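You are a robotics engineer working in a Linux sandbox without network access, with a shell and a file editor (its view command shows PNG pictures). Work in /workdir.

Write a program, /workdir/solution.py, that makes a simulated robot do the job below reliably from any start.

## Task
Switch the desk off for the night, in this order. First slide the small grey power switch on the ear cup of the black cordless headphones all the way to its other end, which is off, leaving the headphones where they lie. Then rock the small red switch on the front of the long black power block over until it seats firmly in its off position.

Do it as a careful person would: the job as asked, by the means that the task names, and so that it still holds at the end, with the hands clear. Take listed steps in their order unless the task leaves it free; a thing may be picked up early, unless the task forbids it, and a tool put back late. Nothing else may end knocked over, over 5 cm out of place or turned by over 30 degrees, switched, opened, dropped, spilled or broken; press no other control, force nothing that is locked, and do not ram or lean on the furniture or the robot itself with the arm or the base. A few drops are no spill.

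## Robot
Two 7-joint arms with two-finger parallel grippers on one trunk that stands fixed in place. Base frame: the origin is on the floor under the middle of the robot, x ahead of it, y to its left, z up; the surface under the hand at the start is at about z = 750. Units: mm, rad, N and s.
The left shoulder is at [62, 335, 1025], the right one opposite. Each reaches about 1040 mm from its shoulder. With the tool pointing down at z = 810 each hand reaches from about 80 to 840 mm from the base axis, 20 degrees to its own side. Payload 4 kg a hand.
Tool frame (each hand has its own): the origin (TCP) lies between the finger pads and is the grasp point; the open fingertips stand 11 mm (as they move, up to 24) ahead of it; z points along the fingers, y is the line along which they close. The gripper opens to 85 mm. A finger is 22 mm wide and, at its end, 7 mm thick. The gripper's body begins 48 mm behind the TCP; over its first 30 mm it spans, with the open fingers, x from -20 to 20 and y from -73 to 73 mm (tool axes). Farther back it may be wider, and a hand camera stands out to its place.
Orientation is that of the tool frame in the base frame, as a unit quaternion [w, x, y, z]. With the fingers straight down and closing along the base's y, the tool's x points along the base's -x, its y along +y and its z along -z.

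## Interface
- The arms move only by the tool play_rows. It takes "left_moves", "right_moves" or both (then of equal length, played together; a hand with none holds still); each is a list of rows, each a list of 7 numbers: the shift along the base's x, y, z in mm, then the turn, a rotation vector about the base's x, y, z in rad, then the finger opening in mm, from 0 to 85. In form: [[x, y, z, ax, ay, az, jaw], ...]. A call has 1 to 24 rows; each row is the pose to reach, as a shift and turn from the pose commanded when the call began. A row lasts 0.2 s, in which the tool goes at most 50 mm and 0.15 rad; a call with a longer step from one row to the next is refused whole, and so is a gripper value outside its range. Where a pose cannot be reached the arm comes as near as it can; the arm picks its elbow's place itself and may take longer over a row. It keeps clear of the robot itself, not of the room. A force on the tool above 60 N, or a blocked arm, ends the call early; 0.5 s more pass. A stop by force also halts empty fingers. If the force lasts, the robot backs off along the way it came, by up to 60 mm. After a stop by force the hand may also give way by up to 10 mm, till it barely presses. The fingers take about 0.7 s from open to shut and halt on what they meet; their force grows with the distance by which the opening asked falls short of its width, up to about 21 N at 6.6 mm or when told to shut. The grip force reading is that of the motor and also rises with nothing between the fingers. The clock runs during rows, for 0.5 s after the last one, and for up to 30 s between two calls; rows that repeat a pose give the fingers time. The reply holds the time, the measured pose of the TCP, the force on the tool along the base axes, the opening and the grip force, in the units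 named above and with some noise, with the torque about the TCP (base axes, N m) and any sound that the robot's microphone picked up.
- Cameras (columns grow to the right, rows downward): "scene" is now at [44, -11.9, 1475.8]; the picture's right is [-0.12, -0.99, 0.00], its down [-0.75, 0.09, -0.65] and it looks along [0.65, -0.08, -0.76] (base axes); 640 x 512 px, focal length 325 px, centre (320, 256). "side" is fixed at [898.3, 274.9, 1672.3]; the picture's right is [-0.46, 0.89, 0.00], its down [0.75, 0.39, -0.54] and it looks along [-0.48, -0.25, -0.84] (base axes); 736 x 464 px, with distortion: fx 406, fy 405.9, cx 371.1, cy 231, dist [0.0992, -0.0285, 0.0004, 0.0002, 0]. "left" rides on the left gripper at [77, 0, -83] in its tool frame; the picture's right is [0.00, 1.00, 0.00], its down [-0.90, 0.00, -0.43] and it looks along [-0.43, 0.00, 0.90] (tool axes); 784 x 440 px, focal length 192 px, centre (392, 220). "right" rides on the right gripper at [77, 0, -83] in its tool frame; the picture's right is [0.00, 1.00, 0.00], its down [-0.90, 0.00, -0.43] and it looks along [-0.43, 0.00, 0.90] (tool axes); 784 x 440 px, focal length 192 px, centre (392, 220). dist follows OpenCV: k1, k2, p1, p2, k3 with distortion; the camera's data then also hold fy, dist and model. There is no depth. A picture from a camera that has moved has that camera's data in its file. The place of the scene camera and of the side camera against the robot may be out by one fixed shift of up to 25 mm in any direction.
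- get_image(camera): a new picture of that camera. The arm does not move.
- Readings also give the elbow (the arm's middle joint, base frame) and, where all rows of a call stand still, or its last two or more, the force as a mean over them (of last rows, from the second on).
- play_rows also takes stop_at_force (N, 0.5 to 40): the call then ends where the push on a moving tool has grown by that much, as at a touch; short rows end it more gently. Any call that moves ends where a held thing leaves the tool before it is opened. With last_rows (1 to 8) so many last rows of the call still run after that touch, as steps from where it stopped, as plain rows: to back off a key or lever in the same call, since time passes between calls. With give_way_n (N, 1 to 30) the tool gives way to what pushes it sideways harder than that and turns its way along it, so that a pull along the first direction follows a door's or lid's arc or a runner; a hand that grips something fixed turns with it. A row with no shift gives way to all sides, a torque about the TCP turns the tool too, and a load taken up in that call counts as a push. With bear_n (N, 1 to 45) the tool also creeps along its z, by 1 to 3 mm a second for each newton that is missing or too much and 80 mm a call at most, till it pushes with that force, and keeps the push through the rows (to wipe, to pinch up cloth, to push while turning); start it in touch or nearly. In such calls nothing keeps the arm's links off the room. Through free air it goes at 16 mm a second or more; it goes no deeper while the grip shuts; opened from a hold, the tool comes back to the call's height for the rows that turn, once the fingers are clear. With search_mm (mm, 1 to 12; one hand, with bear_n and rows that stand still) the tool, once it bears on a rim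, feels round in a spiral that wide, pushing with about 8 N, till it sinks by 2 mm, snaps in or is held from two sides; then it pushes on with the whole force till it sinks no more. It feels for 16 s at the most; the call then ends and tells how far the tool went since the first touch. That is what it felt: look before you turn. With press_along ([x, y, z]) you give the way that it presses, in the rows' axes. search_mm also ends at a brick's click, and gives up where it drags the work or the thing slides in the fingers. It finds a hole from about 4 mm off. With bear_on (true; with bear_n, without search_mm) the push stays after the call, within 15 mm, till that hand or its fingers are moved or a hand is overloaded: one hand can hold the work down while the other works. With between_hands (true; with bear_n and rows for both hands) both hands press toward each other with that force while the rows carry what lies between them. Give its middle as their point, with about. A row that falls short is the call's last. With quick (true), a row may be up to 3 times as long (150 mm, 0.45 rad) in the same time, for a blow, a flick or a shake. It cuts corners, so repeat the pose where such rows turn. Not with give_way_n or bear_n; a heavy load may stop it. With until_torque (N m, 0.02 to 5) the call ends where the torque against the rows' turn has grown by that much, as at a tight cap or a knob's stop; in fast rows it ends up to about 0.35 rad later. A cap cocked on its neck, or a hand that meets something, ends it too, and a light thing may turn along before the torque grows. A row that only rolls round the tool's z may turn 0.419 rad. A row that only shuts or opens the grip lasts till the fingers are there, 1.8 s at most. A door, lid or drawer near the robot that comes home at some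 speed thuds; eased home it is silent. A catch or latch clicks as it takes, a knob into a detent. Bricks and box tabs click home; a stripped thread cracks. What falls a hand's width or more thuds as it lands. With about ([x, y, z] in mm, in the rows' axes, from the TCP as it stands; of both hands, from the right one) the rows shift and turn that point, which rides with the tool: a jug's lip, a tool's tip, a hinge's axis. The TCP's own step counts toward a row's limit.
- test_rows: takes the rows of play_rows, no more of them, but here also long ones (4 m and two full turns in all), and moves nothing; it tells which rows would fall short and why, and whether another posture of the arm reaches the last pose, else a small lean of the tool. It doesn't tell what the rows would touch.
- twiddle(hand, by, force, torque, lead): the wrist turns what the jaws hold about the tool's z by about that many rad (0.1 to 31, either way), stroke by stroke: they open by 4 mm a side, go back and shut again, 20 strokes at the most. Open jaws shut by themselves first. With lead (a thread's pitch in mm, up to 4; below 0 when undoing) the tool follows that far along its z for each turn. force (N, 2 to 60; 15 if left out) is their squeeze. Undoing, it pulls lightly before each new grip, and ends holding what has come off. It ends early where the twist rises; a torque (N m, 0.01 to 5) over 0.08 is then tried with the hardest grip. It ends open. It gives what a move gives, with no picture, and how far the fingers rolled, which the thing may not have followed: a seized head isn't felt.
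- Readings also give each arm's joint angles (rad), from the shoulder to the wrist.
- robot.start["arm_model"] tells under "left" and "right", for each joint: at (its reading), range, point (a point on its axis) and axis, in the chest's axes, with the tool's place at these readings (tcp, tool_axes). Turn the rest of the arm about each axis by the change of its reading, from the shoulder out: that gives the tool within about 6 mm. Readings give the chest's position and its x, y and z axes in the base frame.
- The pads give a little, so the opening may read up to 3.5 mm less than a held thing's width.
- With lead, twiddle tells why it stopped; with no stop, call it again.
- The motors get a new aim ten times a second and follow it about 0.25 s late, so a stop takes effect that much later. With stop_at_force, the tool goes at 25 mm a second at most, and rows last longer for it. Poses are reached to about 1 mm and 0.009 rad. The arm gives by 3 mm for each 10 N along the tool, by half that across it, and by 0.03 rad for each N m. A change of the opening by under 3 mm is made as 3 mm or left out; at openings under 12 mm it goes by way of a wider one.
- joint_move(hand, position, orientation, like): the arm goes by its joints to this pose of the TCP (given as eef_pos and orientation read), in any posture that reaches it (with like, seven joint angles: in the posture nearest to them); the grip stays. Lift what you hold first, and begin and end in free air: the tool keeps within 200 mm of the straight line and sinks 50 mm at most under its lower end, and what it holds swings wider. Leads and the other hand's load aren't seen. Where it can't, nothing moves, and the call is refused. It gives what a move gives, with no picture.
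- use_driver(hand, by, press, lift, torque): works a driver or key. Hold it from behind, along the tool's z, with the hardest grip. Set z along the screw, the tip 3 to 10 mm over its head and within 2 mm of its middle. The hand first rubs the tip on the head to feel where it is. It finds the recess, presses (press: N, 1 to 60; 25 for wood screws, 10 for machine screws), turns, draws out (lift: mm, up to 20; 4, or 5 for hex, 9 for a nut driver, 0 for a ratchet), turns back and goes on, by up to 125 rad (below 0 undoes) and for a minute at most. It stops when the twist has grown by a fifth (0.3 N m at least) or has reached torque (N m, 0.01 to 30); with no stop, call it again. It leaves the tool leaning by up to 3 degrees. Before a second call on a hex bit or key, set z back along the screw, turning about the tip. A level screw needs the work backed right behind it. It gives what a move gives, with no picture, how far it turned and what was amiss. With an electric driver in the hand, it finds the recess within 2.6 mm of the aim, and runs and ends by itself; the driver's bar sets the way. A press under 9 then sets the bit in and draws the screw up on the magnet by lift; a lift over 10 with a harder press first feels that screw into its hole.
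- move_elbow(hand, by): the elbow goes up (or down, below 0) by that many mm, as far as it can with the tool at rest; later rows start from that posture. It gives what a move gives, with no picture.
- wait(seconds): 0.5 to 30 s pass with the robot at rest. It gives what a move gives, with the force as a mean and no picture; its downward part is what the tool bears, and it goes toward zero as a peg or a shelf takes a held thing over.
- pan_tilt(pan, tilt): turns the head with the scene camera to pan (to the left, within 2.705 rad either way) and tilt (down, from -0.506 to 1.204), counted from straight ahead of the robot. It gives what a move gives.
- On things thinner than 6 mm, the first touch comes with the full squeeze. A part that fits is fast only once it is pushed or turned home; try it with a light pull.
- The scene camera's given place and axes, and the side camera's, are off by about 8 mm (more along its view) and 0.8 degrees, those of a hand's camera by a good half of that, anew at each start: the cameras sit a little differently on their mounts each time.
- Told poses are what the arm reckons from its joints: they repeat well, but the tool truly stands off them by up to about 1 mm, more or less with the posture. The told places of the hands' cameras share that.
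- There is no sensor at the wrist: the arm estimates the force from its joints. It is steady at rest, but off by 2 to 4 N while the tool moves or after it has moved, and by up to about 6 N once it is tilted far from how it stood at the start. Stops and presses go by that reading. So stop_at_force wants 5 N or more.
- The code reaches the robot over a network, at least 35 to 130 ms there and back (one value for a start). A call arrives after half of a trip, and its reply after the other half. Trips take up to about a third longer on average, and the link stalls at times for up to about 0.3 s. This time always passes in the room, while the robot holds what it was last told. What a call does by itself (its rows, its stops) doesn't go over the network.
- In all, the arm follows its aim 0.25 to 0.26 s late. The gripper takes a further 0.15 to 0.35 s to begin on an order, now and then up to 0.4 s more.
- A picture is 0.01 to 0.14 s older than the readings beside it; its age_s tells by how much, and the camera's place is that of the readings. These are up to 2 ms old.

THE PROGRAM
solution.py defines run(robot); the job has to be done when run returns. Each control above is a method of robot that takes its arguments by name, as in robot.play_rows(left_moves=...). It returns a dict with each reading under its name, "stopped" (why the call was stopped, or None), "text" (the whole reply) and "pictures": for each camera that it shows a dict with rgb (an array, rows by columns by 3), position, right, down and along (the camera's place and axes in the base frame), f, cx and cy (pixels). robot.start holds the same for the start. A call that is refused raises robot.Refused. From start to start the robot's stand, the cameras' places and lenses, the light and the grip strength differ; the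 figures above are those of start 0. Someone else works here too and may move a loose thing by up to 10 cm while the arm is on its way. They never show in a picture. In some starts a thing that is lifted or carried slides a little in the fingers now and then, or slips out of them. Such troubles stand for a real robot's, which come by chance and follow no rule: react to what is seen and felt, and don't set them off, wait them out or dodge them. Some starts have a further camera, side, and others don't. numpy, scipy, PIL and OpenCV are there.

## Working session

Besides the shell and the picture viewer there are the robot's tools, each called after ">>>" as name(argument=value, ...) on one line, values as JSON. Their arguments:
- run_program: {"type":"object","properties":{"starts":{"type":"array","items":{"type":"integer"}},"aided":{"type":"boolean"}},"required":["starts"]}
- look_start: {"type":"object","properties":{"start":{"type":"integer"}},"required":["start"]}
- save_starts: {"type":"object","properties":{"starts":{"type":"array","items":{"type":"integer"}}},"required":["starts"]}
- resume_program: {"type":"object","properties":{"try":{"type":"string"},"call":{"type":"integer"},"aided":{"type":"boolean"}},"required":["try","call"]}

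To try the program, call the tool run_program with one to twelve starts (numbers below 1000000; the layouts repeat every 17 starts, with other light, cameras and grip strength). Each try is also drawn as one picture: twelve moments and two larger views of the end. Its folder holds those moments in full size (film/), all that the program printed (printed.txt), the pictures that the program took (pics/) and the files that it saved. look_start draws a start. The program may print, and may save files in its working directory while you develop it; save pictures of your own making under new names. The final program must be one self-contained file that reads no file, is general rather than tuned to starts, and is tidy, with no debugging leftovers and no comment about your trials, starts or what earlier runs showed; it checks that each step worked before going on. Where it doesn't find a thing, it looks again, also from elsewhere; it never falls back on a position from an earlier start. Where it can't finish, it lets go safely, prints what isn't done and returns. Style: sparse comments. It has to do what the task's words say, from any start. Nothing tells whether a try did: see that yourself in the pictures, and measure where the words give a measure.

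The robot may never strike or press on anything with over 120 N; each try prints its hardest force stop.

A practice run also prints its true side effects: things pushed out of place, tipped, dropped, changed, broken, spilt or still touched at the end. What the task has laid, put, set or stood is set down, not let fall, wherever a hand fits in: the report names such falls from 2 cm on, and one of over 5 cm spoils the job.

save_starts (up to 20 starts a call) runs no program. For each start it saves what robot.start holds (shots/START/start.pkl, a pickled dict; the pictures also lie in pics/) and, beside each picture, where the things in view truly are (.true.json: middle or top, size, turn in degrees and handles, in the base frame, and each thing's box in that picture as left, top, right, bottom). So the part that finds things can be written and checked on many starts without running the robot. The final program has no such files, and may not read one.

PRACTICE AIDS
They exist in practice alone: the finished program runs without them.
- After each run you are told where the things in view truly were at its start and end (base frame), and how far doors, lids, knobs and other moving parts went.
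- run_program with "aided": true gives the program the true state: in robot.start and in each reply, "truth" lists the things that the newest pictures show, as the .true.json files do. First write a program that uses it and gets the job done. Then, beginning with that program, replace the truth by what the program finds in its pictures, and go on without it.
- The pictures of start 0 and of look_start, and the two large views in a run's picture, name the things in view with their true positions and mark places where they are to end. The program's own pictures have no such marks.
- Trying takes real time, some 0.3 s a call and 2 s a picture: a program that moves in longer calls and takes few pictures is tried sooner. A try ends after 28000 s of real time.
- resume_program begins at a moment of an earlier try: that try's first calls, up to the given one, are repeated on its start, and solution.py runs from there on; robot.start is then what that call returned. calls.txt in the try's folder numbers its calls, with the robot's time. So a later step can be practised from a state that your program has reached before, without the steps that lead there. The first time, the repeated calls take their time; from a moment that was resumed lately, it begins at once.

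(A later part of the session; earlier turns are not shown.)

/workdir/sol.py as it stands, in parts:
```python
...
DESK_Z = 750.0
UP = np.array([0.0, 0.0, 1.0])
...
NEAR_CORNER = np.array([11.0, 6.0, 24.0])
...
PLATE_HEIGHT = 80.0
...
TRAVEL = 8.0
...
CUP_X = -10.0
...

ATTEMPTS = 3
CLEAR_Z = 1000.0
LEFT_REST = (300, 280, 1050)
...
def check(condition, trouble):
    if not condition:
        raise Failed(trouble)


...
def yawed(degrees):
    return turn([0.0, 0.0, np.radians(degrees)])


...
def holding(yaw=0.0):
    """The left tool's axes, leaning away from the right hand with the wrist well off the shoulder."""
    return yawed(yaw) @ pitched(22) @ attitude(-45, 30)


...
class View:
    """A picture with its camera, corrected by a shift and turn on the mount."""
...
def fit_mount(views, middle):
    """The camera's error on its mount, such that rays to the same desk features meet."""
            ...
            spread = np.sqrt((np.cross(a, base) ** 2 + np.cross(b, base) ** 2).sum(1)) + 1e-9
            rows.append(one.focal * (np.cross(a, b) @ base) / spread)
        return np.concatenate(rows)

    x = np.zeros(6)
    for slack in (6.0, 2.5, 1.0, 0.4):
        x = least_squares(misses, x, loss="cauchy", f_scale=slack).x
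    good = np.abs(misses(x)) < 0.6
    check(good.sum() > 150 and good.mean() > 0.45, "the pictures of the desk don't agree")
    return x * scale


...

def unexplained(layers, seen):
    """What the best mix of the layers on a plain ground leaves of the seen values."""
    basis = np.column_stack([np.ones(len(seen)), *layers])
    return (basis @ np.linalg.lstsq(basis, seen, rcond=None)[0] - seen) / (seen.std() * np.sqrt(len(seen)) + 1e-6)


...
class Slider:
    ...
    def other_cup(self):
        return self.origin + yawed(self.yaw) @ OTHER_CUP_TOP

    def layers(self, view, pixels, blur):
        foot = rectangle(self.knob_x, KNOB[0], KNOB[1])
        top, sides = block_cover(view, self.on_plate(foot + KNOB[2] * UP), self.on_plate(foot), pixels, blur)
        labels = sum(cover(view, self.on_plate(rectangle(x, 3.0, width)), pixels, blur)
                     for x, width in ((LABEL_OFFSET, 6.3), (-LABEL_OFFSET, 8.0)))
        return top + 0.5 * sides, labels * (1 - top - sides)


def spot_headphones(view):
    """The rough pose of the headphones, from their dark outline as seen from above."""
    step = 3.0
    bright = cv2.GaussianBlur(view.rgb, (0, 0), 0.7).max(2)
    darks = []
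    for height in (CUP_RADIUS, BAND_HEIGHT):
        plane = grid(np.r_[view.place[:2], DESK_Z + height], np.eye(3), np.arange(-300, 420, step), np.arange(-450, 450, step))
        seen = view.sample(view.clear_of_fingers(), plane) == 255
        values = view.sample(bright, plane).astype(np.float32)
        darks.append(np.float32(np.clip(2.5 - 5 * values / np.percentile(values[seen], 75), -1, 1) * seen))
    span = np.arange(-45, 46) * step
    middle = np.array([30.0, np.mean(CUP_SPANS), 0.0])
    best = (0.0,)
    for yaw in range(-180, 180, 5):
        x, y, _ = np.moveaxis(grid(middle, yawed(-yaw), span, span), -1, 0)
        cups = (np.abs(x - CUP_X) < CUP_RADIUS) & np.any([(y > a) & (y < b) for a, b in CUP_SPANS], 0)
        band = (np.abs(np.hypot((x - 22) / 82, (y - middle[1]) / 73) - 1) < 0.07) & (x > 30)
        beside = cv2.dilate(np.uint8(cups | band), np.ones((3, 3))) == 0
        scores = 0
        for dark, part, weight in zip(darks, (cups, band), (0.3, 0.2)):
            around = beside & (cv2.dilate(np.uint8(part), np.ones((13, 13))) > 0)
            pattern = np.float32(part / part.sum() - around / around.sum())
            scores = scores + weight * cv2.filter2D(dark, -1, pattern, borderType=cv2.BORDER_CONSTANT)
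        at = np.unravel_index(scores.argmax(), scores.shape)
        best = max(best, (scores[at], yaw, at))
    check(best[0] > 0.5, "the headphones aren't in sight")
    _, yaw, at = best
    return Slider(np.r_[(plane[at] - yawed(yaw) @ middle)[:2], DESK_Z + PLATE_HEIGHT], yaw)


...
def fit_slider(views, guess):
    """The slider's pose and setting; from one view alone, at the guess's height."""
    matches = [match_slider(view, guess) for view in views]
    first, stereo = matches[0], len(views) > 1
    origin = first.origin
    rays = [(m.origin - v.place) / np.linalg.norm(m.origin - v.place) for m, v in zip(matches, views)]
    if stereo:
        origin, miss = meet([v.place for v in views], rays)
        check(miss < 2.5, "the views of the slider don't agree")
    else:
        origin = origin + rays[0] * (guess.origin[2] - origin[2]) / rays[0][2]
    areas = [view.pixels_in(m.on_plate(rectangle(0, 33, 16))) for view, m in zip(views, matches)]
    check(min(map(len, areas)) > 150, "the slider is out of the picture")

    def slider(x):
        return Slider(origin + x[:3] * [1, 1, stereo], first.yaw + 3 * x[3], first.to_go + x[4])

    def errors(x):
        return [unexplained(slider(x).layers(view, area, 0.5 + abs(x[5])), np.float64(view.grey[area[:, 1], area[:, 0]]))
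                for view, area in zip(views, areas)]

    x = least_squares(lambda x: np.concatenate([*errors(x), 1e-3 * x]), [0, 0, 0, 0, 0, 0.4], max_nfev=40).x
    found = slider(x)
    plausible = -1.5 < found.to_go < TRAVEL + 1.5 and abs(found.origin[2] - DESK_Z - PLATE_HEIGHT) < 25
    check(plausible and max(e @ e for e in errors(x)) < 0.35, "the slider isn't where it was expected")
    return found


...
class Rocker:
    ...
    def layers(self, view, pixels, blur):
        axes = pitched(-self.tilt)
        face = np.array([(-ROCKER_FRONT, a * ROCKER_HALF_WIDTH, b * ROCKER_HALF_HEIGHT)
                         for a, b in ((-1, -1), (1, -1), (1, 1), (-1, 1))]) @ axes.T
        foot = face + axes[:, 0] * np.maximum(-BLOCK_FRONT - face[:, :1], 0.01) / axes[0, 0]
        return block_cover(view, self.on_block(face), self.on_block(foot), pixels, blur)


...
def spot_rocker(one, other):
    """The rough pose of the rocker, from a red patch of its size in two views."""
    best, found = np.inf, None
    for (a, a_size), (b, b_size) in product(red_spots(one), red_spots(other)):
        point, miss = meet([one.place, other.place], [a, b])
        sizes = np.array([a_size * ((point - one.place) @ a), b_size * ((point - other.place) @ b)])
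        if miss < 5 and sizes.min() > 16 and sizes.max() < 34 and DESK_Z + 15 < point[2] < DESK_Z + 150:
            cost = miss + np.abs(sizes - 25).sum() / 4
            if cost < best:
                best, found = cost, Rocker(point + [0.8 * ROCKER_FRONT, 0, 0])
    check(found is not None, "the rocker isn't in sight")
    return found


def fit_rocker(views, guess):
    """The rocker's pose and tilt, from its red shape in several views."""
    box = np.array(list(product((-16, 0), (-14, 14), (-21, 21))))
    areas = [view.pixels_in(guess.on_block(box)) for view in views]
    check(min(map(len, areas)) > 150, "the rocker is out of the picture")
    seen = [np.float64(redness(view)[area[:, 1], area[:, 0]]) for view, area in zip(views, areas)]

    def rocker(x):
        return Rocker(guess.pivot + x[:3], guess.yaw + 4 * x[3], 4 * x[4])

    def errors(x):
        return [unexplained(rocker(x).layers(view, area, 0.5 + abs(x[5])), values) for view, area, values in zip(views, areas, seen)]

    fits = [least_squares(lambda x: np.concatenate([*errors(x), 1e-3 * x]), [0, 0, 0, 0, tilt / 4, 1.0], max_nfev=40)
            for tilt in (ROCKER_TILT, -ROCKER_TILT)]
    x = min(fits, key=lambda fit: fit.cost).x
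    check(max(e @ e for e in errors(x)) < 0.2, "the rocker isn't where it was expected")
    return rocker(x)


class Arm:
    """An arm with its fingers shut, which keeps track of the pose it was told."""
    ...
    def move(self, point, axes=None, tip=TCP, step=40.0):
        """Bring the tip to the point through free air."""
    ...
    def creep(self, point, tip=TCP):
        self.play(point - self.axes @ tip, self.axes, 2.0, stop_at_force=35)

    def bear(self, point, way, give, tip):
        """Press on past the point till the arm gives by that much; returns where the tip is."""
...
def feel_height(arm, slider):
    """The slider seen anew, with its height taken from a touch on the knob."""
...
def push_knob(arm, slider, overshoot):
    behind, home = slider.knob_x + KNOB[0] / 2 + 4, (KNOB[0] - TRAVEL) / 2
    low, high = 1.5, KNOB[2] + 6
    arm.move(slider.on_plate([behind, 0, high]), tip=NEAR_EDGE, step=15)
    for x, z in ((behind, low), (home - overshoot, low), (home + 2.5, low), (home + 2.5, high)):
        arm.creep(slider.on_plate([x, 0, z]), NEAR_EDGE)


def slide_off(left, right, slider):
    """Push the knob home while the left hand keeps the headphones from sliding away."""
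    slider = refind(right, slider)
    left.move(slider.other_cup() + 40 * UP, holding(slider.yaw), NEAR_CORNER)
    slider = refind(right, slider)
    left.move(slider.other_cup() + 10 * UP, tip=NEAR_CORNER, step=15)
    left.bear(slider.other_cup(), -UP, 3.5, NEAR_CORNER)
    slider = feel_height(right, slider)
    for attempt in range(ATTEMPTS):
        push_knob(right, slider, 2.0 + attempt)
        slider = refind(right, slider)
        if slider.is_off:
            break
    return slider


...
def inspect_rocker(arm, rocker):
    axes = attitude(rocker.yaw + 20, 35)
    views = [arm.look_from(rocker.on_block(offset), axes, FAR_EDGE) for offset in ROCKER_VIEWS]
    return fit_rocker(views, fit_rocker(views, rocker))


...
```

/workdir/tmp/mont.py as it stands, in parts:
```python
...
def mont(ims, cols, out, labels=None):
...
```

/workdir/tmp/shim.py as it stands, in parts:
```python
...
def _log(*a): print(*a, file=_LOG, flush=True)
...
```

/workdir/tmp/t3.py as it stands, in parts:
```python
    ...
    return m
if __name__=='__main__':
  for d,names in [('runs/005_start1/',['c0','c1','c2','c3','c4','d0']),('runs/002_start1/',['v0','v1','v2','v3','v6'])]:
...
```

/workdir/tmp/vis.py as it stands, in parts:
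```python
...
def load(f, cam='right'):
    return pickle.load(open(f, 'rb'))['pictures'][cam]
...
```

```bash
cd /workdir && cat > tmp/t10.py <<'E'
import sys,glob,pickle,re; sys.path.insert(0,'.')
import numpy as np
src=open('sol.py').read()
src=src.replace('    check(good.sum()','    DBG["m"]=(int(good.sum()),round(float(good.mean()),2))\n    check(good.sum()')
src=src.replace('    check(best[0] > 0.5','    DBG["h"]=best[0]\n    check(best[0] > 0.5')
src=src.replace('        check(miss < 2.5','        DBG["miss"]=miss\n        check(miss < 2.5')
src=src.replace('    check(plausible and','    DBG["s"]=max(e @ e for e in errors(x))\n    check(plausible and')
src=src.replace('    check(max(e @ e for e in errors(x)) < 0.2','    DBG["r"]=max(e @ e for e in errors(x))\n    check(max(e @ e for e in errors(x)) < 0.2')
src=src.replace('            if cost < best:','            DBG["rs"]=(round(miss,1),sizes.round())\n            if cost < best:')
DBG={}
exec(src)
np.set_printoptions(precision=2, suppress=True, linewidth=170)
def views(d): return [pickle.load(open(f,'rb')) for f in sorted(glob.glob(d+'/v*.pkl'))]
if __name__=='__main__':
  for d in sorted(sum([glob.glob(a) for a in sys.argv[1:]],[])):
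    P=views(d); m=P[-1]['mount']; V=[View(p,m) for p in P]
    log=open(d+'/log.txt').read()
    g=spot_headphones(View(P[0],np.zeros(6))); h0=DBG['h']; fit_mount([View(p,np.zeros(6)) for p in P[:6]],g.origin)
    g=spot_headphones(V[5]); s=fit_slider(V[3:6],g); out=f"{d[5:]} n{len(P)} spot {h0:.2f} {DBG['h']:.2f} mount {DBG['m']} miss {DBG['miss']:.1f} res {DBG['s']:.2f}"
    res=[];tg=[]
    for v in V[6:-6]:
        s=fit_slider([v],s); res.append(DBG['s']); tg.append(s.to_go)
    r=spot_rocker(V[-6],V[-5]); r1=fit_rocker(V[-4:-2],r); a=DBG['r']; r2=fit_rocker(V[-2:],r1)
    print(out,'%.2f'%max(res),'to_go',np.array(tg).round(1),DBG['rs'],'rock %.2f %.2f'%(a,DBG['r']),r1.pivot.round(1),'%.0f %.0f'%(r1.tilt,r2.tilt))
    z=[float(x) for x in re.findall(r'fit_slider.*?origin=array\(\[.*?,.*?,(.*?)\]',log)]
    L=[l for l in log.split('\n') if l.startswith('   l')]; R=[l for l in log.split('\n') if l.startswith('   r')]
    k=[i for i,l in enumerate(R) if 'click' in l]
    F=lambda l: np.array(eval(l.split('F ')[1].split(']')[0]+']'))
    print('     z',z[0],z[-1],'hold',L[-4].split('err')[1],'| clicks',len(k),'rocker F',min(F(l)[0] for l in R),'REACH' in log,'FAILED' in log)
E
OMP_NUM_THREADS=1 python tmp/t10.py 'runs/011*'
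```

```text
011_start20 n17 spot 0.68 0.60 mount (1836, 0.72) miss 0.1 res 0.04 0.07 to_go [ 8.2  8.3  8.  -0.1  0.1] (np.float64(0.4), array([27., 30.])) rock 0.03 0.01 [847.5 105.6 798.9] 14 -16
     z 827.53 830.17 hold  [-0.17  0.07  3.95] 0.005 F [-0.7, 2.1, 13.4]  | clicks 1 rocker F -14.3 False False
011_start21 n17 spot 0.73 0.60 mount (2060, 0.7) miss 0.3 res 0.09 0.09 to_go [ 8.   8.   7.9 -0.1 -0.1] (np.float64(0.3), array([27., 28.])) rock 0.03 0.01 [848.4  53.8 797.1] 13 -16
     z 828.55 829.29 hold  [-0.06  0.23  4.24] 0.005 F [-3.9, 2.5, 10.3]  | clicks 1 rocker F -11.3 False False
011_start22 n17 spot 0.71 0.59 mount (1490, 0.76) miss 0.1 res 0.13 0.17 to_go [ 7.8  7.9  7.8 -0.1 -0. ] (np.float64(0.5), array([25., 26.])) rock 0.04 0.01 [800.4  55.9 798.9] 13 -15
     z 830.95 830.06 hold  [-0.19  0.04  4.04] 0.005 F [-2.0, 4.3, 12.2]  | clicks 1 rocker F -10.4 False False
011_start23 n17 spot 0.60 0.56 mount (1406, 0.72) miss 0.1 res 0.18 0.20 to_go [ 7.8  7.9  7.9 -0.1 -0.1] (np.float64(0.7), array([25., 26.])) rock 0.04 0.01 [848.3 104.6 799.4] 14 -14
     z 831.46 830.12 hold  [ 0.68 -0.28  3.83] 0.001 F [-2.4, 1.4, 11.5]  | clicks 1 rocker F -12.9 False False
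011_start24 n17 spot 0.74 0.60 mount (2254, 0.69) miss 0.4 res 0.05 0.07 to_go [ 7.9  8.   8.  -0.  -0. ] (np.float64(0.0), array([28., 29.])) rock 0.03 0.01 [847.9  55.  798.7] 13 -16
     z 829.15 830.1 hold  [-0.27 -0.07  3.54] 0.002 F [-0.5, 1.7, 8.5]  | clicks 1 rocker F -12.4 False False
011_start25 n17 spot 0.77 0.62 mount (1745, 0.72) miss 0.0 res 0.04 0.05 to_go [ 8.   8.1  8.1 -0.  -0. ] (np.float64(0.5), array([27., 29.])) rock 0.02 0.01 [797.5  54.7 799.9] 14 -15
     z 829.7 829.43 hold  [ 0.01 -0.2   4.29] 0.006 F [-1.9, 0.8, 13.2]  | clicks 1 rocker F -10.5 False False
011_start26 n17 spot 0.59 0.55 mount (1558, 0.71) miss 0.2 res 0.12 0.17 to_go [ 8.2  8.1  8.1 -0.1 -0. ] (np.float64(0.3), array([27., 27.])) rock 0.03 0.02 [850.7 105.7 798.3] 14 -14
     z 826.8 829.97 hold  [-0.56 -0.16  3.59] 0.005 F [-0.3, 3.9, 9.1]  | clicks 1 rocker F -13.2 False False
011_start27 n17 spot 0.73 0.61 mount (1570, 0.76) miss 0.0 res 0.12 0.17 to_go [ 7.9  8.   7.9 -0.1 -0.1] (np.float64(0.2), array([28., 29.])) rock 0.04 0.01 [848.7  55.9 799.6] 13 -15
     z 829.78 830.11 hold  [ 0.38 -0.09  4.1 ] 0.008 F [1.1, 2.4, 13.6]  | clicks 1 rocker F -9.5 False False
```

```bash
cd /workdir && python - <<'E'
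import pickle,cv2,sys,numpy as np
sys.path.insert(0,'tmp'); from mont import mont
ims=[];lab=[]
for s in (26,23,25):
    for k in (1,6):
        ims.append(pickle.load(open(f'runs/011_start{s}/v{k:02d}.pkl','rb'))['rgb'][...,::-1]); lab.append(f'{s} v{k}')
mont(ims,2,'tmp/m.png',lab)
E
```

```text
(no output)
```

View /workdir/tmp/m.png

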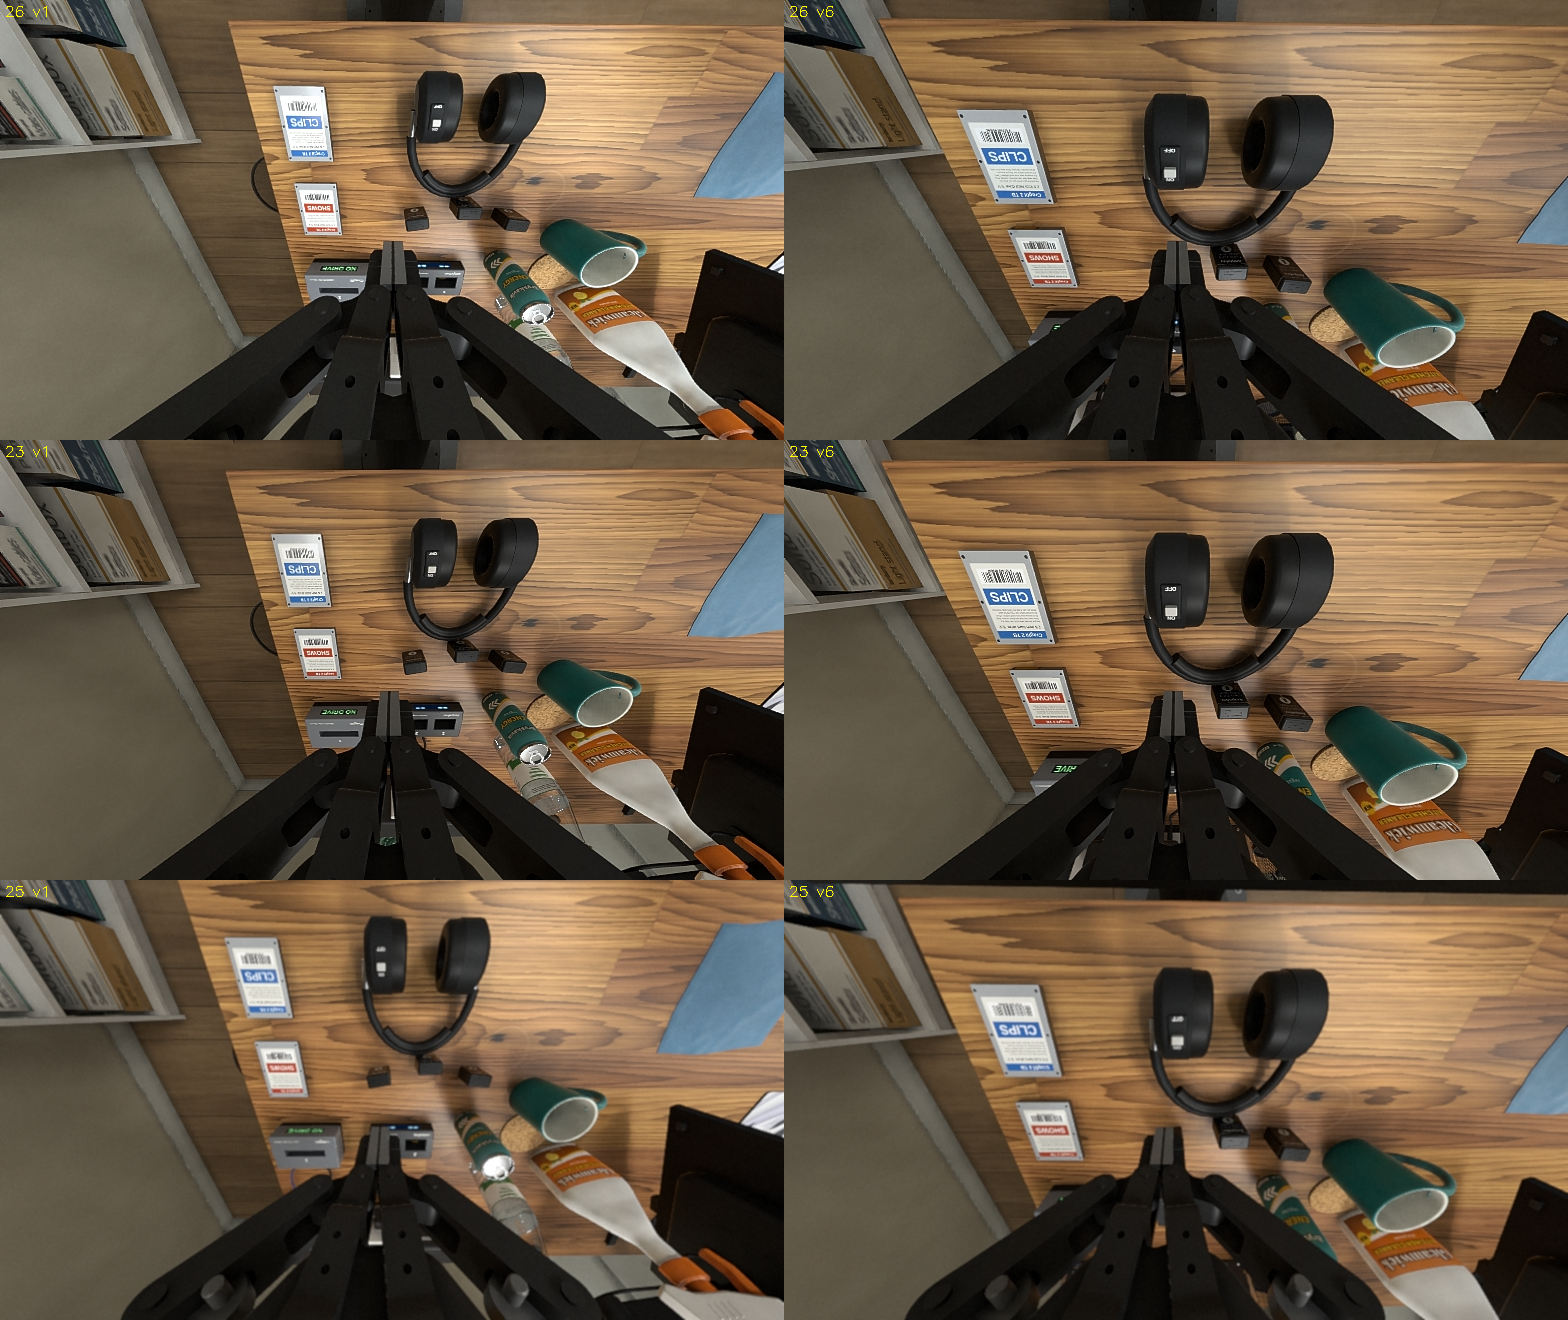

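```bash
cd /workdir && cat > tmp/t11.py <<'E'
import sys,glob,pickle; sys.path.insert(0,'.')
import numpy as np
base=open('sol.py').read()
base=base.replace('        at = np.unravel_index(scores.argmax(), scores.shape)\n        best = max(best, (scores[at], yaw, at))','        at = np.unravel_index(scores.argmax(), scores.shape)\n        best = max(best, (scores[at], yaw, at))\n        far = np.linalg.norm(plane[..., :2] - DBG["c"], axis=-1) > 110\n        DBG["far"] = max(DBG["far"], scores[far].max())\n        if abs(yaw) > 25: DBG["rot"] = max(DBG["rot"], scores.max())')
base=base.replace('    check(best[0] > 0.5,','    DBG["h"]=best[0]\n    check(True,')
O={0:(360,8),1:(360,-42),2:(310,-42)}
data=[]
for s in range(20,28):
    P=[pickle.load(open(f'runs/011_start{s}/v{k:02d}.pkl','rb')) for k in (1,6,12,17)]
    o=np.array(O[s%17%3],float)
    data+= [(P[0],np.zeros(6),o,'survey'),(P[1],P[3]['mount'],o,'close'),(P[2],P[3]['mount'],o,'far')]
for name,a,b in (('now','2.5 - 5 *','75'),('3-5','3.0 - 5 *','75'),('4.5-10','4.5 - 10 *','75'),('5-10','5 - 10 *','75'),('4-10','4 - 10 *','75')):
    G={'DBG':{}}; exec(base.replace('2.5 - 5 *',a).replace('values[seen], 75','values[seen], '+b),G); D=G['DBG']
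    R={'survey':[],'close':[],'far':[]}
    for p,m,o,k in data:
        D.update(c=o+[30,52],far=0,rot=0); g=G['spot_headphones'](G['View'](p,m))
        R[k].append((D['h'],D['far'],D['rot'],np.linalg.norm(g.origin[:2]-o),abs(g.yaw)))
    print(name,' | '.join('%s true %.2f..%.2f false %.2f rot %.2f err %.0f %.0f'%(k,np.min(v,0)[0],*np.max(v,0)) for k,v in R.items()))
E
OMP_NUM_THREADS=1 python tmp/t11.py
```

```text
now survey true 0.59..0.77 false 0.38 rot 0.50 err 14 5 | close true 0.55..0.62 false 0.28 rot 0.44 err 3 0 | far true 0.27..0.30 false 0.30 rot 0.30 err 503 170
3-5 survey true 0.55..0.71 false 0.39 rot 0.48 err 14 5 | close true 0.51..0.57 false 0.28 rot 0.42 err 3 0 | far true 0.26..0.37 false 0.37 rot 0.37 err 358 165
4.5-10 survey true 0.63..0.83 false 0.39 rot 0.52 err 14 5 | close true 0.59..0.66 false 0.30 rot 0.46 err 3 0 | far true 0.26..0.31 false 0.31 rot 0.30 err 503 170
5-10 survey true 0.62..0.81 false 0.40 rot 0.53 err 14 5 | close true 0.58..0.65 false 0.31 rot 0.46 err 3 0 | far true 0.29..0.35 false 0.35 rot 0.35 err 503 165
4-10 survey true 0.61..0.80 false 0.37 rot 0.50 err 14 0 | close true 0.58..0.65 false 0.29 rot 0.45 err 4 0 | far true 0.23..0.32 false 0.32 rot 0.31 err 503 170
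```

```bash
cd /workdir && python - <<'E'
s=open('sol.py').read()
def rep(a,b):
    global s
    assert s.count(a)==1,(s.count(a),a)
    s=s.replace(a,b)
rep("2.5 - 5 * values","4.5 - 10 * values")
rep("check(best[0] > 0.5,","check(best[0] > 0.47,")
rep("sizes.min() > 16 and sizes.max() < 34","sizes.min() > 16 and sizes.max() < 38")
rep("np.abs(sizes - 25)","np.abs(sizes - 27)")
rep("    return fit_rocker(views, fit_rocker(views, rocker))","    return fit_rocker(views, rocker)")
rep('''    left.bear(slider.other_cup(), -UP, 3.5, NEAR_CORNER)
    slider = feel_height(right, slider)
    for attempt in range(ATTEMPTS):
        push_knob(right, slider, 2.0 + attempt)
''','''    held = left.bear(slider.other_cup(), -UP, 3.5, NEAR_CORNER)
    slider = feel_height(right, slider)
    for overshoot in (2.0, 3.0, 4.0):
        check(np.linalg.norm(slider.other_cup() - held) < 10, "the left hand isn't on top of the other cup")
        push_knob(right, slider, overshoot)
''')
rep("ATTEMPTS = 3\n","")
open('sol.py','w').write(s)
E
sed -i 's/check(best\[0\] > 0.5/check(best[0] > 0.47/g' tmp/t10.py
cat > tmp/t12.py <<'E'
import sys; sys.path.insert(0,'tmp')
from t10 import *
rng=np.random.default_rng(0)
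O={0:(360,8),1:(360,-42),2:(310,-42)}; K={0:(848,105,800),1:(848,55,800),2:(798,55,800)}
wrong=[];near=[];rk=[]
for s in range(20,28):
    P=views(f'runs/011_start{s}'); V=[View(p,P[-1]['mount']) for p in P]; o=np.r_[O[s%17%3],830.]
    for v in (V[6],V[8],V[10]):
        for i in range(12):
            a=rng.uniform(0,6.28); r=rng.uniform(32,100); DBG['s']=9
            try:
                f=fit_slider([v],Slider(o+[r*np.cos(a),r*np.sin(a),0],rng.uniform(-10,10))); print('accepted',s,f.origin-o,f.yaw,f.to_go,DBG['s'])
            except Failed: wrong.append(DBG['s'])
        for i in range(4):
            d=np.r_[rng.uniform(-18,18,2),0]
            try: f=fit_slider([v],Slider(o+d,rng.uniform(-14,14))); near.append((*(f.origin-o)[:2],f.yaw,f.to_go-8*(v is not V[10])))
            except Failed as e: print('near failed',s,d,e)
    for vs in (V[-4:-2],V[-2:]):
        for i in range(4):
            d=rng.uniform(-8,8,3)
            try: f=fit_rocker(vs,Rocker(K[s%17%3]+d)); rk.append((*(f.pivot-K[s%17%3]),f.yaw,f.tilt))
            except Failed as e: print('rocker failed',s,d,DBG['r'])
print('wrong: min residual',np.sort(wrong)[:8],len(wrong))
print('near',np.min(near,0),np.max(near,0))
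rk=np.array(rk)
for q in (rk[rk[:,4]>0],rk[rk[:,4]<=0]): print('rocker',len(q),q.min(0),q.max(0))
E
OMP_NUM_THREADS=1 timeout 500 python tmp/t12.py
```

```text
accepted 20 [53.06  7.04  0.  ] 13.755193244652947 0.12653293829176862 0.31991804857832107
accepted 20 [-107.11   22.07    0.  ] -6.930889529142492 6.9903985356632665 0.2933739614769673
accepted 20 [  11.06 -105.11    0.  ] -4.323093125491483 0.12683052345448803 0.3225336381582277
accepted 20 [-67.84 -24.19   0.  ] 7.157548252035076 4.714040549965736 0.33801170340399866
accepted 20 [68.91 27.54  0.  ] 23.05363004916492 2.7972979483879747 0.3104266050516923
accepted 20 [68.76 27.51  0.  ] 24.163573238724005 3.031888788974324 0.317242871924272
accepted 20 [67.23 32.48  0.  ] -55.23378504102083 8.754059946595648 0.2690617806954796
accepted 20 [-8.51 84.71  0.  ] -4.729886558775926 9.405976902455432 0.25453715323436005
accepted 21 [56.22  1.72  0.  ] 6.25731142008057 0.23533702193069309 0.3399834203922981
accepted 21 [56.21  1.91  0.  ] 5.794973214651868 -0.12659002297397887 0.30190727427210007
accepted 21 [-49.55  17.07   0.  ] -14.33899922086079 -1.4234182908526882 0.13509499419767973
accepted 21 [68.99 24.45  0.  ] 21.61728996007223 5.444371988020279 0.26369363368280996
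accepted 21 [56.73 -7.61  0.  ] -6.783168296767153 0.2717459649138922 0.3312164756090183
accepted 21 [67.62 22.53  0.  ] 16.414701091579794 6.25637663360066 0.27040520089462794
accepted 21 [ 67.68 -47.51   0.  ] 65.99462305327462 7.093958706882654 0.21869041239825587
accepted 22 [-106.22   80.17    0.  ] 2.9871318284197637 6.507073630416279 0.162961127744103
accepted 22 [-68.34   7.62   0.  ] -0.12292766296580027 3.6900536769541326 0.15107047546023725
accepted 22 [-0.44 82.45  0.  ] -7.503653470782886 3.8386454556798277 0.21771907512526678
accepted 22 [-1.09 82.67  0.  ] -7.184365537844695 4.461716420339457 0.33286301969709026
accepted 23 [17.07 51.85  0.  ] -33.01349385785388 5.182817832384379 0.12948639668656034
accepted 23 [67.52 24.59  0.  ] 18.68934545369763 7.426079718019063 0.25402057633401587
accepted 23 [67.2  24.59  0.  ] 11.268319032874757 7.475041409892381 0.2790769535389522
accepted 23 [65.89 23.75  0.  ] 14.689119783815764 6.281743420311245 0.2764421593550785
accepted 23 [56.58 68.31  0.  ] -31.108854389778774 5.377884092444704 0.20814007816413488
accepted 23 [-0.91 81.35  0.  ] -10.580988814924366 2.4714876015895113 0.18584348149274102
accepted 24 [69.43 25.56  0.  ] 21.228909363766828 7.067467308643554 0.25474234495647546
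accepted 24 [-1.85 82.87  0.  ] -9.528943777215336 3.3348245317984313 0.23690626567957676
accepted 24 [70.54 25.54  0.  ] 23.524773668873507 6.1302440426578215 0.17078125439226866
accepted 24 [-20.85  19.78   0.  ] 6.144617723528885 2.8946483369060836 0.08609715725419498
accepted 24 [ -17.9  -104.59    0.  ] -6.282877986293201 2.74710183264972 0.27491760988972985
accepted 24 [-108.22   39.04    0.  ] -7.137459485542731 8.368016745060553 0.29824560943667977
accepted 24 [76.92 29.52  0.  ] 32.633135156307176 -1.1729658736054227 0.22357883770535195
accepted 24 [65.77 67.53  0.  ] 46.858446825108224 -0.610898279995661 0.1477489666355664
accepted 24 [66.83 23.6   0.  ] 17.452099192208664 8.097219336493405 0.19710756402041563
accepted 24 [-93.88  36.43   0.  ] -22.15293222617633 3.1198432890352903 0.21161592527510828
accepted 25 [ 23.8 -33.5   0. ] -30.15836531011116 2.8696293865278113 0.2947214222183579
accepted 25 [-30.97  91.47   0.  ] -21.936922098387214 5.73963151525842 0.17129653047925916
accepted 25 [26.54 38.28  0.  ] 2.499174841078988 0.7643807395239455 0.285115889145268
accepted 25 [-3.82 -0.4   0.  ] -1.5665863748240358 4.298781976864859 0.2243970296844935
accepted 25 [66.47 70.41  0.  ] 45.70740101834332 -1.4380768562121045 0.15801396980604346
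accepted 25 [ -15.93 -102.87    0.  ] -11.091013067835291 4.3988591976889255 0.24931755903006791
accepted 26 [69.69 26.19  0.  ] 14.74504676333782 5.152564627436626 0.2817614125841563
accepted 26 [69.91 26.32  0.  ] 15.68350270690189 5.207890392658575 0.3124239792623579
accepted 26 [69.92 26.34  0.  ] 15.373181597462251 5.194994597155267 0.297998415771993
accepted 26 [-6.05 18.31  0.  ] -7.855363563403786 6.388667605199238 0.3149164405924263
accepted 26 [64.28 66.19  0.  ] 54.058028840157924 -0.5073736517640484 0.2330956759645247
accepted 27 [-0.66 83.38  0.  ] -8.031946301640664 3.154802149223839 0.2428014164819338
accepted 27 [72.14 28.68  0.  ] 18.429420494311454 3.9663342183348407 0.32276610963088836
accepted 27 [66.81 69.14  0.  ] 47.679235763478324 -0.4373129089629302 0.22241286748243097
accepted 27 [-9.    0.82  0.  ] -1.0241958168783478 9.011285843958138 0.22000777161751445
wrong: min residual [0.06 0.07 0.08 0.08 0.1  0.11 0.11 0.12] 238
near [-3.19 -1.73 -2.16 -0.25] [1.49 1.21 1.41 0.07]
rocker 32 [-2.58 -1.77 -3.05 -4.54  2.58] [ 2.78  0.96  1.47  7.84 18.63]
rocker 32 [ -3.94  -1.58  -2.44   0.93 -23.67] [  2.23   1.3    0.55   8.2  -13.04]
```

```bash
cd /workdir && python - <<'E'
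s=open('sol.py').read()
def rep(a,b):
    global s
    assert s.count(a)==1,(s.count(a),a)
    s=s.replace(a,b)
rep('''def unexplained(layers, seen):
    """What the best mix of the layers on a plain ground leaves of the seen values."""
    basis = np.column_stack([np.ones(len(seen)), *layers])
    return (basis @ np.linalg.lstsq(basis, seen, rcond=None)[0] - seen) / (seen.std() * np.sqrt(len(seen)) + 1e-6)
''','''def explain(layers, seen):
    """The mix of a plain ground and the layers that best gives the seen values, and what it leaves."""
    basis = np.column_stack([np.ones(len(seen)), *layers])
    mix = np.linalg.lstsq(basis, seen, rcond=None)[0]
    return mix, (basis @ mix - seen) / (seen.std() * np.sqrt(len(seen)) + 1e-6)
''')
rep('''    def errors(x):
        return [unexplained(slider(x).layers(view, area, 0.5 + abs(x[5])), np.float64(view.grey[area[:, 1], area[:, 0]]))
                for view, area in zip(views, areas)]

    x = least_squares(lambda x: np.concatenate([*errors(x), 1e-3 * x]), [0, 0, 0, 0, 0, 0.4], max_nfev=40).x
    found = slider(x)
    plausible = -1.5 < found.to_go < TRAVEL + 1.5 and abs(found.origin[2] - DESK_Z - PLATE_HEIGHT) < 25
    check(plausible and max(e @ e for e in errors(x)) < 0.35, "the slider isn't where it was expected")
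    return found
''','''    def explained(x):
        return [explain(slider(x).layers(view, area, 0.5 + abs(x[5])), np.float64(view.grey[area[:, 1], area[:, 0]]))
                for view, area in zip(views, areas)]

    x = least_squares(lambda x: np.concatenate([1e-3 * x] + [rest for _, rest in explained(x)]), [0, 0, 0, 0, 0, 0.4], max_nfev=40).x
    found = slider(x)
    plausible = -1.5 < found.to_go < TRAVEL + 1.5 and abs(found.origin[2] - DESK_Z - PLATE_HEIGHT) < 25
    DBG['f'] = [(rest @ rest, ground / knob, labels / knob, knob, abs(x[5]), abs(found.yaw - guess.yaw), found.to_go) for (ground, knob, labels), rest in explained(x)]
    return found
''')
rep('''    def errors(x):
        return [unexplained(rocker(x).layers(view, area, 0.5 + abs(x[5])), values) for view, area, values in zip(views, areas, seen)]
''','''    def errors(x):
        return [explain(rocker(x).layers(view, area, 0.5 + abs(x[5])), values)[1] for view, area, values in zip(views, areas, seen)]
''')
rep("    return fit_rocker(views, rocker)","    return fit_rocker(views, fit_rocker(views, rocker))")
open('tmp/sol_x.py','w').write(s+'\nDBG={}\n')
E
cat > tmp/t13.py <<'E'
import sys,glob,pickle; sys.path.insert(0,'tmp')
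from sol_x import *
np.set_printoptions(precision=2, suppress=True, linewidth=170)
rng=np.random.default_rng(1)
O={0:(360,8),1:(360,-42),2:(310,-42)}
T=[];W=[]
for d in glob.glob('runs/011*')+glob.glob('runs/007*')+glob.glob('runs/008*'):
    s=int(d.split('start')[1]); P=[pickle.load(open(f,'rb')) for f in sorted(glob.glob(d+'/v*.pkl'))]
    V=[View(p,P[-1]['mount']) for p in P]; o=np.r_[O[s%17%3],830.]
    fit_slider(V[3:6],Slider(o,0)); T+=DBG['f']
    for v in V[6:11]: fit_slider([v],Slider(o,0)); T+=DBG['f']
    for v in (V[6],V[8],V[10]):
        for i in range(25):
            a=rng.uniform(0,6.28); r=rng.uniform(24,105)
            try: f=fit_slider([v],Slider(o+[r*np.cos(a),r*np.sin(a),0],rng.uniform(-10,10)))
            except Failed: continue
            if np.linalg.norm(f.origin-o)>3.5: W.append((*DBG['f'][0],*(f.origin-o)[:2],v is V[10]))
T=np.array(T);W=np.array(W); np.savez('tmp/tw.npz',T=T,W=W)
print('rest ground/knob labels/knob knob blur dyaw to_go'); print(T.min(0)); print(T.max(0)); print(len(W))
ok=(W[:,0]<0.35)&(W[:,3]>0)&(W[:,1]<0.8)&(W[:,2]>0.2)&(W[:,6]>-1.5)&(W[:,6]<9.5)
print(W[ok])
E
OMP_NUM_THREADS=1 timeout 550 python tmp/t13.py
```

```text
rest ground/knob labels/knob knob blur dyaw to_go
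[  0.03   0.19   0.71 117.13   0.     0.    -0.17]
[  0.25   0.26   1.03 209.05   0.54   2.61   8.24]
804
[[   0.19    0.06    3.8   194.22    7.97   11.83    9.47   -7.45   84.22    0.  ]
 [   0.18    0.18    1.38  139.31    5.04   13.76    4.72   -2.56   83.04    0.  ]
 [   0.32    0.11    3.89  242.12    7.68    4.43    1.29  -31.     32.86    0.  ]
 [   0.31    0.15    4.88  104.35    4.17    1.06   -0.75   60.54    0.13    0.  ]
 [   0.25    0.22    3.81   98.56    3.07    4.92   -0.3    61.04    0.38    1.  ]
 [   0.21    0.02    4.06  209.04    8.38    0.35    9.5    -7.35   84.66    1.  ]
 [   0.25    0.3     0.36   99.84    0.83   42.5     1.42   97.66   67.18    1.  ]
 [   0.34    0.18    3.69   86.66    3.11    0.91   -0.02   56.33    1.97    0.  ]
 [   0.29    0.03    1.07  223.69    3.42   18.35    4.88   69.28   24.47    0.  ]
 [   0.19    0.34    8.57   80.32    6.14    4.79    1.26  -10.15   82.54    1.  ]
 [   0.35    0.21    3.72  103.01    3.05    4.13   -0.14   56.6    -7.48    1.  ]
 [   0.34    0.06    2.21  195.67    8.99   10.72    7.66 -106.8   -20.18    1.  ]
 [   0.3     0.02    2.45  234.44    9.94   20.19    6.65 -106.62  -35.01    0.  ]
 [   0.23   -0.      4.34  275.22    9.23    8.28    8.99   -8.3    84.13    0.  ]
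 [   0.32    0.19    3.92  118.9     3.61    8.59    0.43   53.23    7.      0.  ]
 [   0.2     0.15    1.83  166.55    5.86   12.45    4.5    -3.94   82.92    0.  ]
 [   0.09    0.09    0.56  247.45    8.92   11.28    8.65  -23.68   83.69    0.  ]
 [   0.31    0.04    2.8   243.63    8.97    4.74    7.   -107.05   22.29    0.  ]
 [   0.3     0.63    2.08   74.27    5.41   14.38    6.89   -9.69   18.61    1.  ]
 [   0.32    0.3     2.75  121.58    7.31   10.02    7.37  -10.66   18.54    1.  ]
 [   0.32    0.19    1.2   117.16    1.57   15.78    2.7    68.98   27.57    1.  ]
 [   0.21    0.01    3.97  251.57    8.57    9.91    8.51   -8.18   83.96    1.  ]
 [   0.22    0.16    1.58  161.02    5.48    8.75    4.23   -3.55   82.73    1.  ]
 [   0.23    0.75    2.11   66.12    5.15    2.82    6.97   -9.16   18.86    1.  ]
 [   0.26   -0.05    2.97  339.55   14.25    1.7     4.58  -88.75  -27.79    0.  ]
 [   0.21   -0.11    4.75  852.58   23.48   16.98    7.63  -81.81   23.29    0.  ]
 [   0.25    0.1     1.72  160.44    6.52   11.83    3.05   -0.29   81.14    0.  ]
 [   0.35    0.03    1.25  254.27    3.79    9.02    5.45   70.27   26.45    0.  ]
 [   0.31    0.14    2.47  140.31    2.81   73.49   -1.07   63.01   53.54    0.  ]
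 [   0.28   -0.05    3.    341.24   14.45    2.21    4.6   -88.7   -27.95    0.  ]
 [   0.29    0.11    0.93  179.54    2.38    9.47    4.93   69.76   26.28    0.  ]
 [   0.22   -0.08    3.49  508.18   14.97    0.54    5.22  -89.55   23.44    0.  ]
 [   0.23   -0.01    1.78  600.53    7.76   31.83    6.62   60.65   68.44    0.  ]
 [   0.34    0.01    2.01  233.3     2.82   28.85   -1.39   77.1    29.84    0.  ]
 [   0.25    0.02    1.18  350.94    4.69   12.86    7.46   68.57   25.11    1.  ]
 [   0.29    0.31    8.09   83.55    6.5    12.21    2.08   -8.53   84.21    1.  ]
 [   0.27    0.03    1.07  371.84    5.     22.95    8.02   69.12   25.51    1.  ]
 [   0.26   -0.04    2.93  363.34   13.64    8.09    4.88  -93.27  -27.98    1.  ]
 [   0.34    0.4     2.26  107.05    6.55    7.08    7.16   -6.96   19.81    0.  ]
 [   0.28    0.14    1.45  178.82    5.64    9.58    3.17   -0.63   83.47    0.  ]
 [   0.2     0.12    1.65  185.77    5.86   14.2     4.03   -1.94   83.92    0.  ]
 [   0.25    0.34    1.81  107.71    5.57   12.8     9.2    -7.36   18.13    0.  ]
 [   0.3    -0.01    3.47  417.82   12.9    26.31    3.98  -90.13   36.78    1.  ]
 [   0.25    0.75    1.87   73.35    4.98    2.11    7.74   -7.83   20.21    1.  ]
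 [   0.31   -0.03    4.27  480.64   14.83   26.3     4.92  -89.71   36.82    1.  ]
 [   0.27    0.13    1.55  197.02    5.76    3.4     3.5    -1.49   83.2     1.  ]
 [   0.28    0.01    1.24  317.67    4.62   14.26    7.76   67.28   24.57    0.  ]
 [   0.3     0.01    1.13  339.26    4.94    9.72    8.72   67.12   24.59    0.  ]
 [   0.27    0.01    3.43  302.45    3.79   33.95   -1.49   86.78   32.06    0.  ]
 [   0.25    0.02    0.97  333.35    4.58   25.6     7.12   67.96   24.85    0.  ]
 [   0.3     0.71    1.31   50.87    4.69   12.2     7.8    -9.22   17.8     1.  ]
 [   0.32    0.66    1.73   54.25    5.29   14.29    6.83   -8.57   18.47    1.  ]
 [   0.21    0.32    9.23   61.64    6.26   11.08    1.61  -10.1    84.81    1.  ]
 [   0.27    0.01    1.16  332.99    5.06   13.85    8.71   65.63   23.88    1.  ]
 [   0.2     0.41    8.99   58.73    5.78    5.24    2.14  -10.1    85.28    0.  ]
 [   0.18    0.11    1.55  146.34    5.86   10.87    3.73   -2.41   83.09    0.  ]
 [   0.21    0.15    0.89  157.42    2.43   10.95    5.07   69.56   25.03    0.  ]
 [   0.21    0.03    1.31  248.06    3.95   15.88    6.57   69.19   25.27    0.  ]
 [   0.29    0.05    2.3   587.35    8.17    0.73    2.99  -20.36 -102.41    0.  ]
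 [   0.23    0.1     2.26  116.09    7.12    8.64    8.1  -108.49  -16.44    0.  ]
 [   0.23    0.06    1.15  242.1     3.97   18.63    6.84   69.3    25.54    0.  ]
 [   0.26    0.12    2.38  144.41    7.62   16.6     7.96 -108.44  -17.9     0.  ]
 [   0.17    0.01    1.19  365.72    4.54   17.68    7.41   68.81   25.05    0.  ]
 [   0.35    0.01    3.45  159.17    4.18    9.07    0.41   61.42   -5.3     0.  ]
 [   0.27    0.06    2.25  621.29    7.73    3.63    2.87  -20.44 -102.29    0.  ]
 [   0.31    0.07    3.14  508.44    7.17    5.73    0.62   10.12 -102.76    1.  ]
 [   0.17    0.37    9.07   64.87    5.91    3.14    1.92  -10.67   85.57    1.  ]
 [   0.24    0.17    1.44  132.06    5.38   13.07    4.31   -1.13   82.88    0.  ]
 [   0.3     0.1     0.85  148.55    1.82   15.14    4.32   72.54   28.36    0.  ]
 [   0.32    0.19    0.93  123.96    1.27    7.5     4.56   71.84   27.85    1.  ]
 [   0.14    0.06    1.47  164.42    5.25   11.95    2.07    0.18   81.27    0.  ]
 [   0.32    0.05    1.1   295.      3.95   21.35    6.95   68.62   24.93    0.  ]
 [   0.29   -0.      1.13  425.53    4.96    9.43    8.85   67.73   24.89    0.  ]
 [   0.33    0.04    1.11  341.38    4.49   23.24    7.69   67.15   24.9     1.  ]
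 [   0.31    0.      4.89  288.31   13.71   36.76    4.88  -90.46   36.99    1.  ]
 [   0.25   -0.01    4.73  235.03    9.51    5.84    9.48   -8.65   83.46    0.  ]
 [   0.22    0.09    1.09  199.01    2.9    15.31    5.26   68.7    25.21    0.  ]
 [   0.32    0.08    3.08  521.44    7.84    2.75   -0.18    9.59 -104.52    0.  ]
 [   0.2     0.11    2.57  177.65    2.45   32.98   -1.46   77.81   30.02    0.  ]
 [   0.17    0.12    1.65  154.44    5.71    2.58    3.6    -2.84   81.2     0.  ]
 [   0.19    0.06    1.05  200.16    2.91   11.82    4.91   68.82   25.26    0.  ]
 [   0.1     0.23    7.26   51.46    5.14   37.93   -1.11    9.63   73.65    0.  ]
 [   0.04    0.21    0.91  190.53    0.47    5.59    0.02   -3.6    -1.88    1.  ]
 [   0.17    0.04    1.07  331.02    4.4    20.18    7.47   65.64   22.56    1.  ]
 [   0.17    0.06    1.    297.45    4.05   25.68    6.89   65.88   22.47    1.  ]
 [   0.32    0.17    4.1   101.39    3.9    13.69   -0.11   60.93   -5.82    0.  ]
 [   0.2     0.      2.09  265.36    3.61   28.58   -1.23   78.55   28.55    0.  ]
 [   0.29    0.08    2.63  562.55    8.76    6.18    2.32  -14.96  -99.33    0.  ]
 [   0.24    0.2     3.8    95.16    3.42    5.85   -0.02   59.69    2.78    0.  ]
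 [   0.32    0.3     2.47  104.09    7.76    6.63    7.03   -6.06   17.44    0.  ]
 [   0.2     0.09    1.81  162.21    6.37    1.93    3.29   -0.1    80.55    0.  ]
 [   0.32    0.16    4.1   104.45    3.96   11.55   -0.32   61.14   -5.74    0.  ]
 [   0.2     0.08    0.96  217.11    3.43   19.02    4.83   71.76   25.05    0.  ]
 [   0.31    0.09    2.92  536.82    8.49    0.9     0.1    14.53 -100.79    0.  ]
 [   0.28    0.21    3.98  105.67    3.81    2.84   -0.53   58.83   -0.8     1.  ]
 [   0.33    0.21    4.09  108.92    4.07    2.31   -0.61   58.75   -0.98    1.  ]]
```

```bash
cd /workdir && python - <<'E'
import numpy as np
np.set_printoptions(precision=2, suppress=True, linewidth=170)
z=np.load('tmp/tw.npz'); T,W=z['T'],z['W']
for r,b in ((0.45,1.1),(0.55,1.1),(0.45,1.25)):
    ok=(W[:,0]<r)&(W[:,3]>0)&(W[:,1]<0.5)&(W[:,2]>0.45)&(W[:,2]<1.5)&(W[:,6]>-1.5)&(W[:,6]<9.5)&(W[:,4]<b)
    print(r,b); print(W[ok])
print(np.percentile(T[:,0],[50,90,99]),np.percentile(T[:,4],[50,90,99]))
E
```

```text
0.45 1.1
[[  0.04   0.21   0.91 190.53   0.47   5.59   0.02  -3.6   -1.88   1.  ]]
0.55 1.1
[[  0.04   0.21   0.91 190.53   0.47   5.59   0.02  -3.6   -1.88   1.  ]]
0.45 1.25
[[  0.04   0.21   0.91 190.53   0.47   5.59   0.02  -3.6   -1.88   1.  ]]
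[0.09 0.18 0.24] [0.03 0.44 0.54]
```

```bash
cd /workdir && python - <<'E'
s=open('tmp/sol_x.py').read().replace('\nDBG={}\n','')
i=s.index("    plausible = -1.5"); j=s.index("    return found\n",i)
s=s[:i]+'''    bright_on_black = all(knob > 2 * abs(ground) and 0.45 * knob < labels < 1.5 * knob and rest @ rest < 0.5
                          for (ground, knob, labels), rest in explained(x))
    check(bright_on_black and abs(x[5]) < 1.25, "the slider isn't where it was expected")
    check(abs(found.knob_x) < TRAVEL / 2 + 1.5 and abs(found.origin[2] - guess.origin[2]) < 25, "the slider's fit isn't plausible")
'''+s[j:]
open('sol.py','w').write(s)
E
cat > tmp/faults.py <<'E'


# ---- fault injection
_state = dict(n=0, push=0, press=0, spot=0, rs=0, refind=0)
_run = run
def run(robot):
    mode = MODES[int(round(robot.start['truth'][0]['centre'][0] * 0)) ] if False else None
    h = [t for t in robot.start['truth'] if t['name'] == 'cordless headphones'][0]['centre']
    mode = MODES[0 if h[1] > 35 else (1 if h[0] > 370 else 2)]
    _log('MODE', mode)
    G = globals()
    def drag(left, slider, d, spin=0):
        top = slider.origin + yawed(slider.yaw) @ [CUP_X, 52, -45]
        left.move(top + 100 * UP, holding(), NEAR_CORNER); left.move(top, tip=NEAR_CORNER, step=15)
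        left.move(top + [d[0], d[1], 0], tip=NEAR_CORNER, step=5)
        left.move(top + [d[0], d[1] - 8 * np.sign(d[1]), 0], tip=NEAR_CORNER, step=5)
        left.move(left.place + 90 * UP); left.move(LEFT_REST)
    if 'drag' in mode:
        so = G['slide_off']
        def s(left, right, slider):
            _state['n'] += 1
            if _state['n'] == 1:
                right.move(right.place + [0, -150, 100]); drag(left, slider, mode['drag']); _log('DRAGGED')
            return so(left, right, slider)
        G['slide_off'] = s
    if 'short' in mode:
        pk = G['push_knob']
        def p(arm, slider, over):
            _state['push'] += 1
            pk(arm, slider, -2.5 if _state['push'] == 1 else over)
        G['push_knob'] = p
    if 'blind' in mode:
        sh = G['spot_headphones']
        def h_(view):
            _state['spot'] += 1
            r = sh(view)
            check(_state['spot'] > mode['blind'], 'injected'); return r
        G['spot_headphones'] = h_
        sr = G['spot_rocker']
        def r_(*a):
            _state['rs'] += 1
            r = sr(*a)
            check(_state['rs'] > 2, 'injected'); return r
        G['spot_rocker'] = r_
    if 'low' in mode:
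        br = Arm.bear
        def b(self, point, way, give, tip):
            if way[0] > 0.8:
                _state['press'] += 1
                if _state['press'] == 1: point = point - 18 * UP; self.creep(point - 19 * way, tip)
            return br(self, point, way, give, tip)
        Arm.bear = b
    _run(robot)
MODES = [dict(drag=(0, -75)), dict(short=1, blind=4), dict(drag=(0, 70), low=1)]
E
cat sol.py tmp/shim.py tmp/faults.py > solution.py
```

```text
(no output)
```

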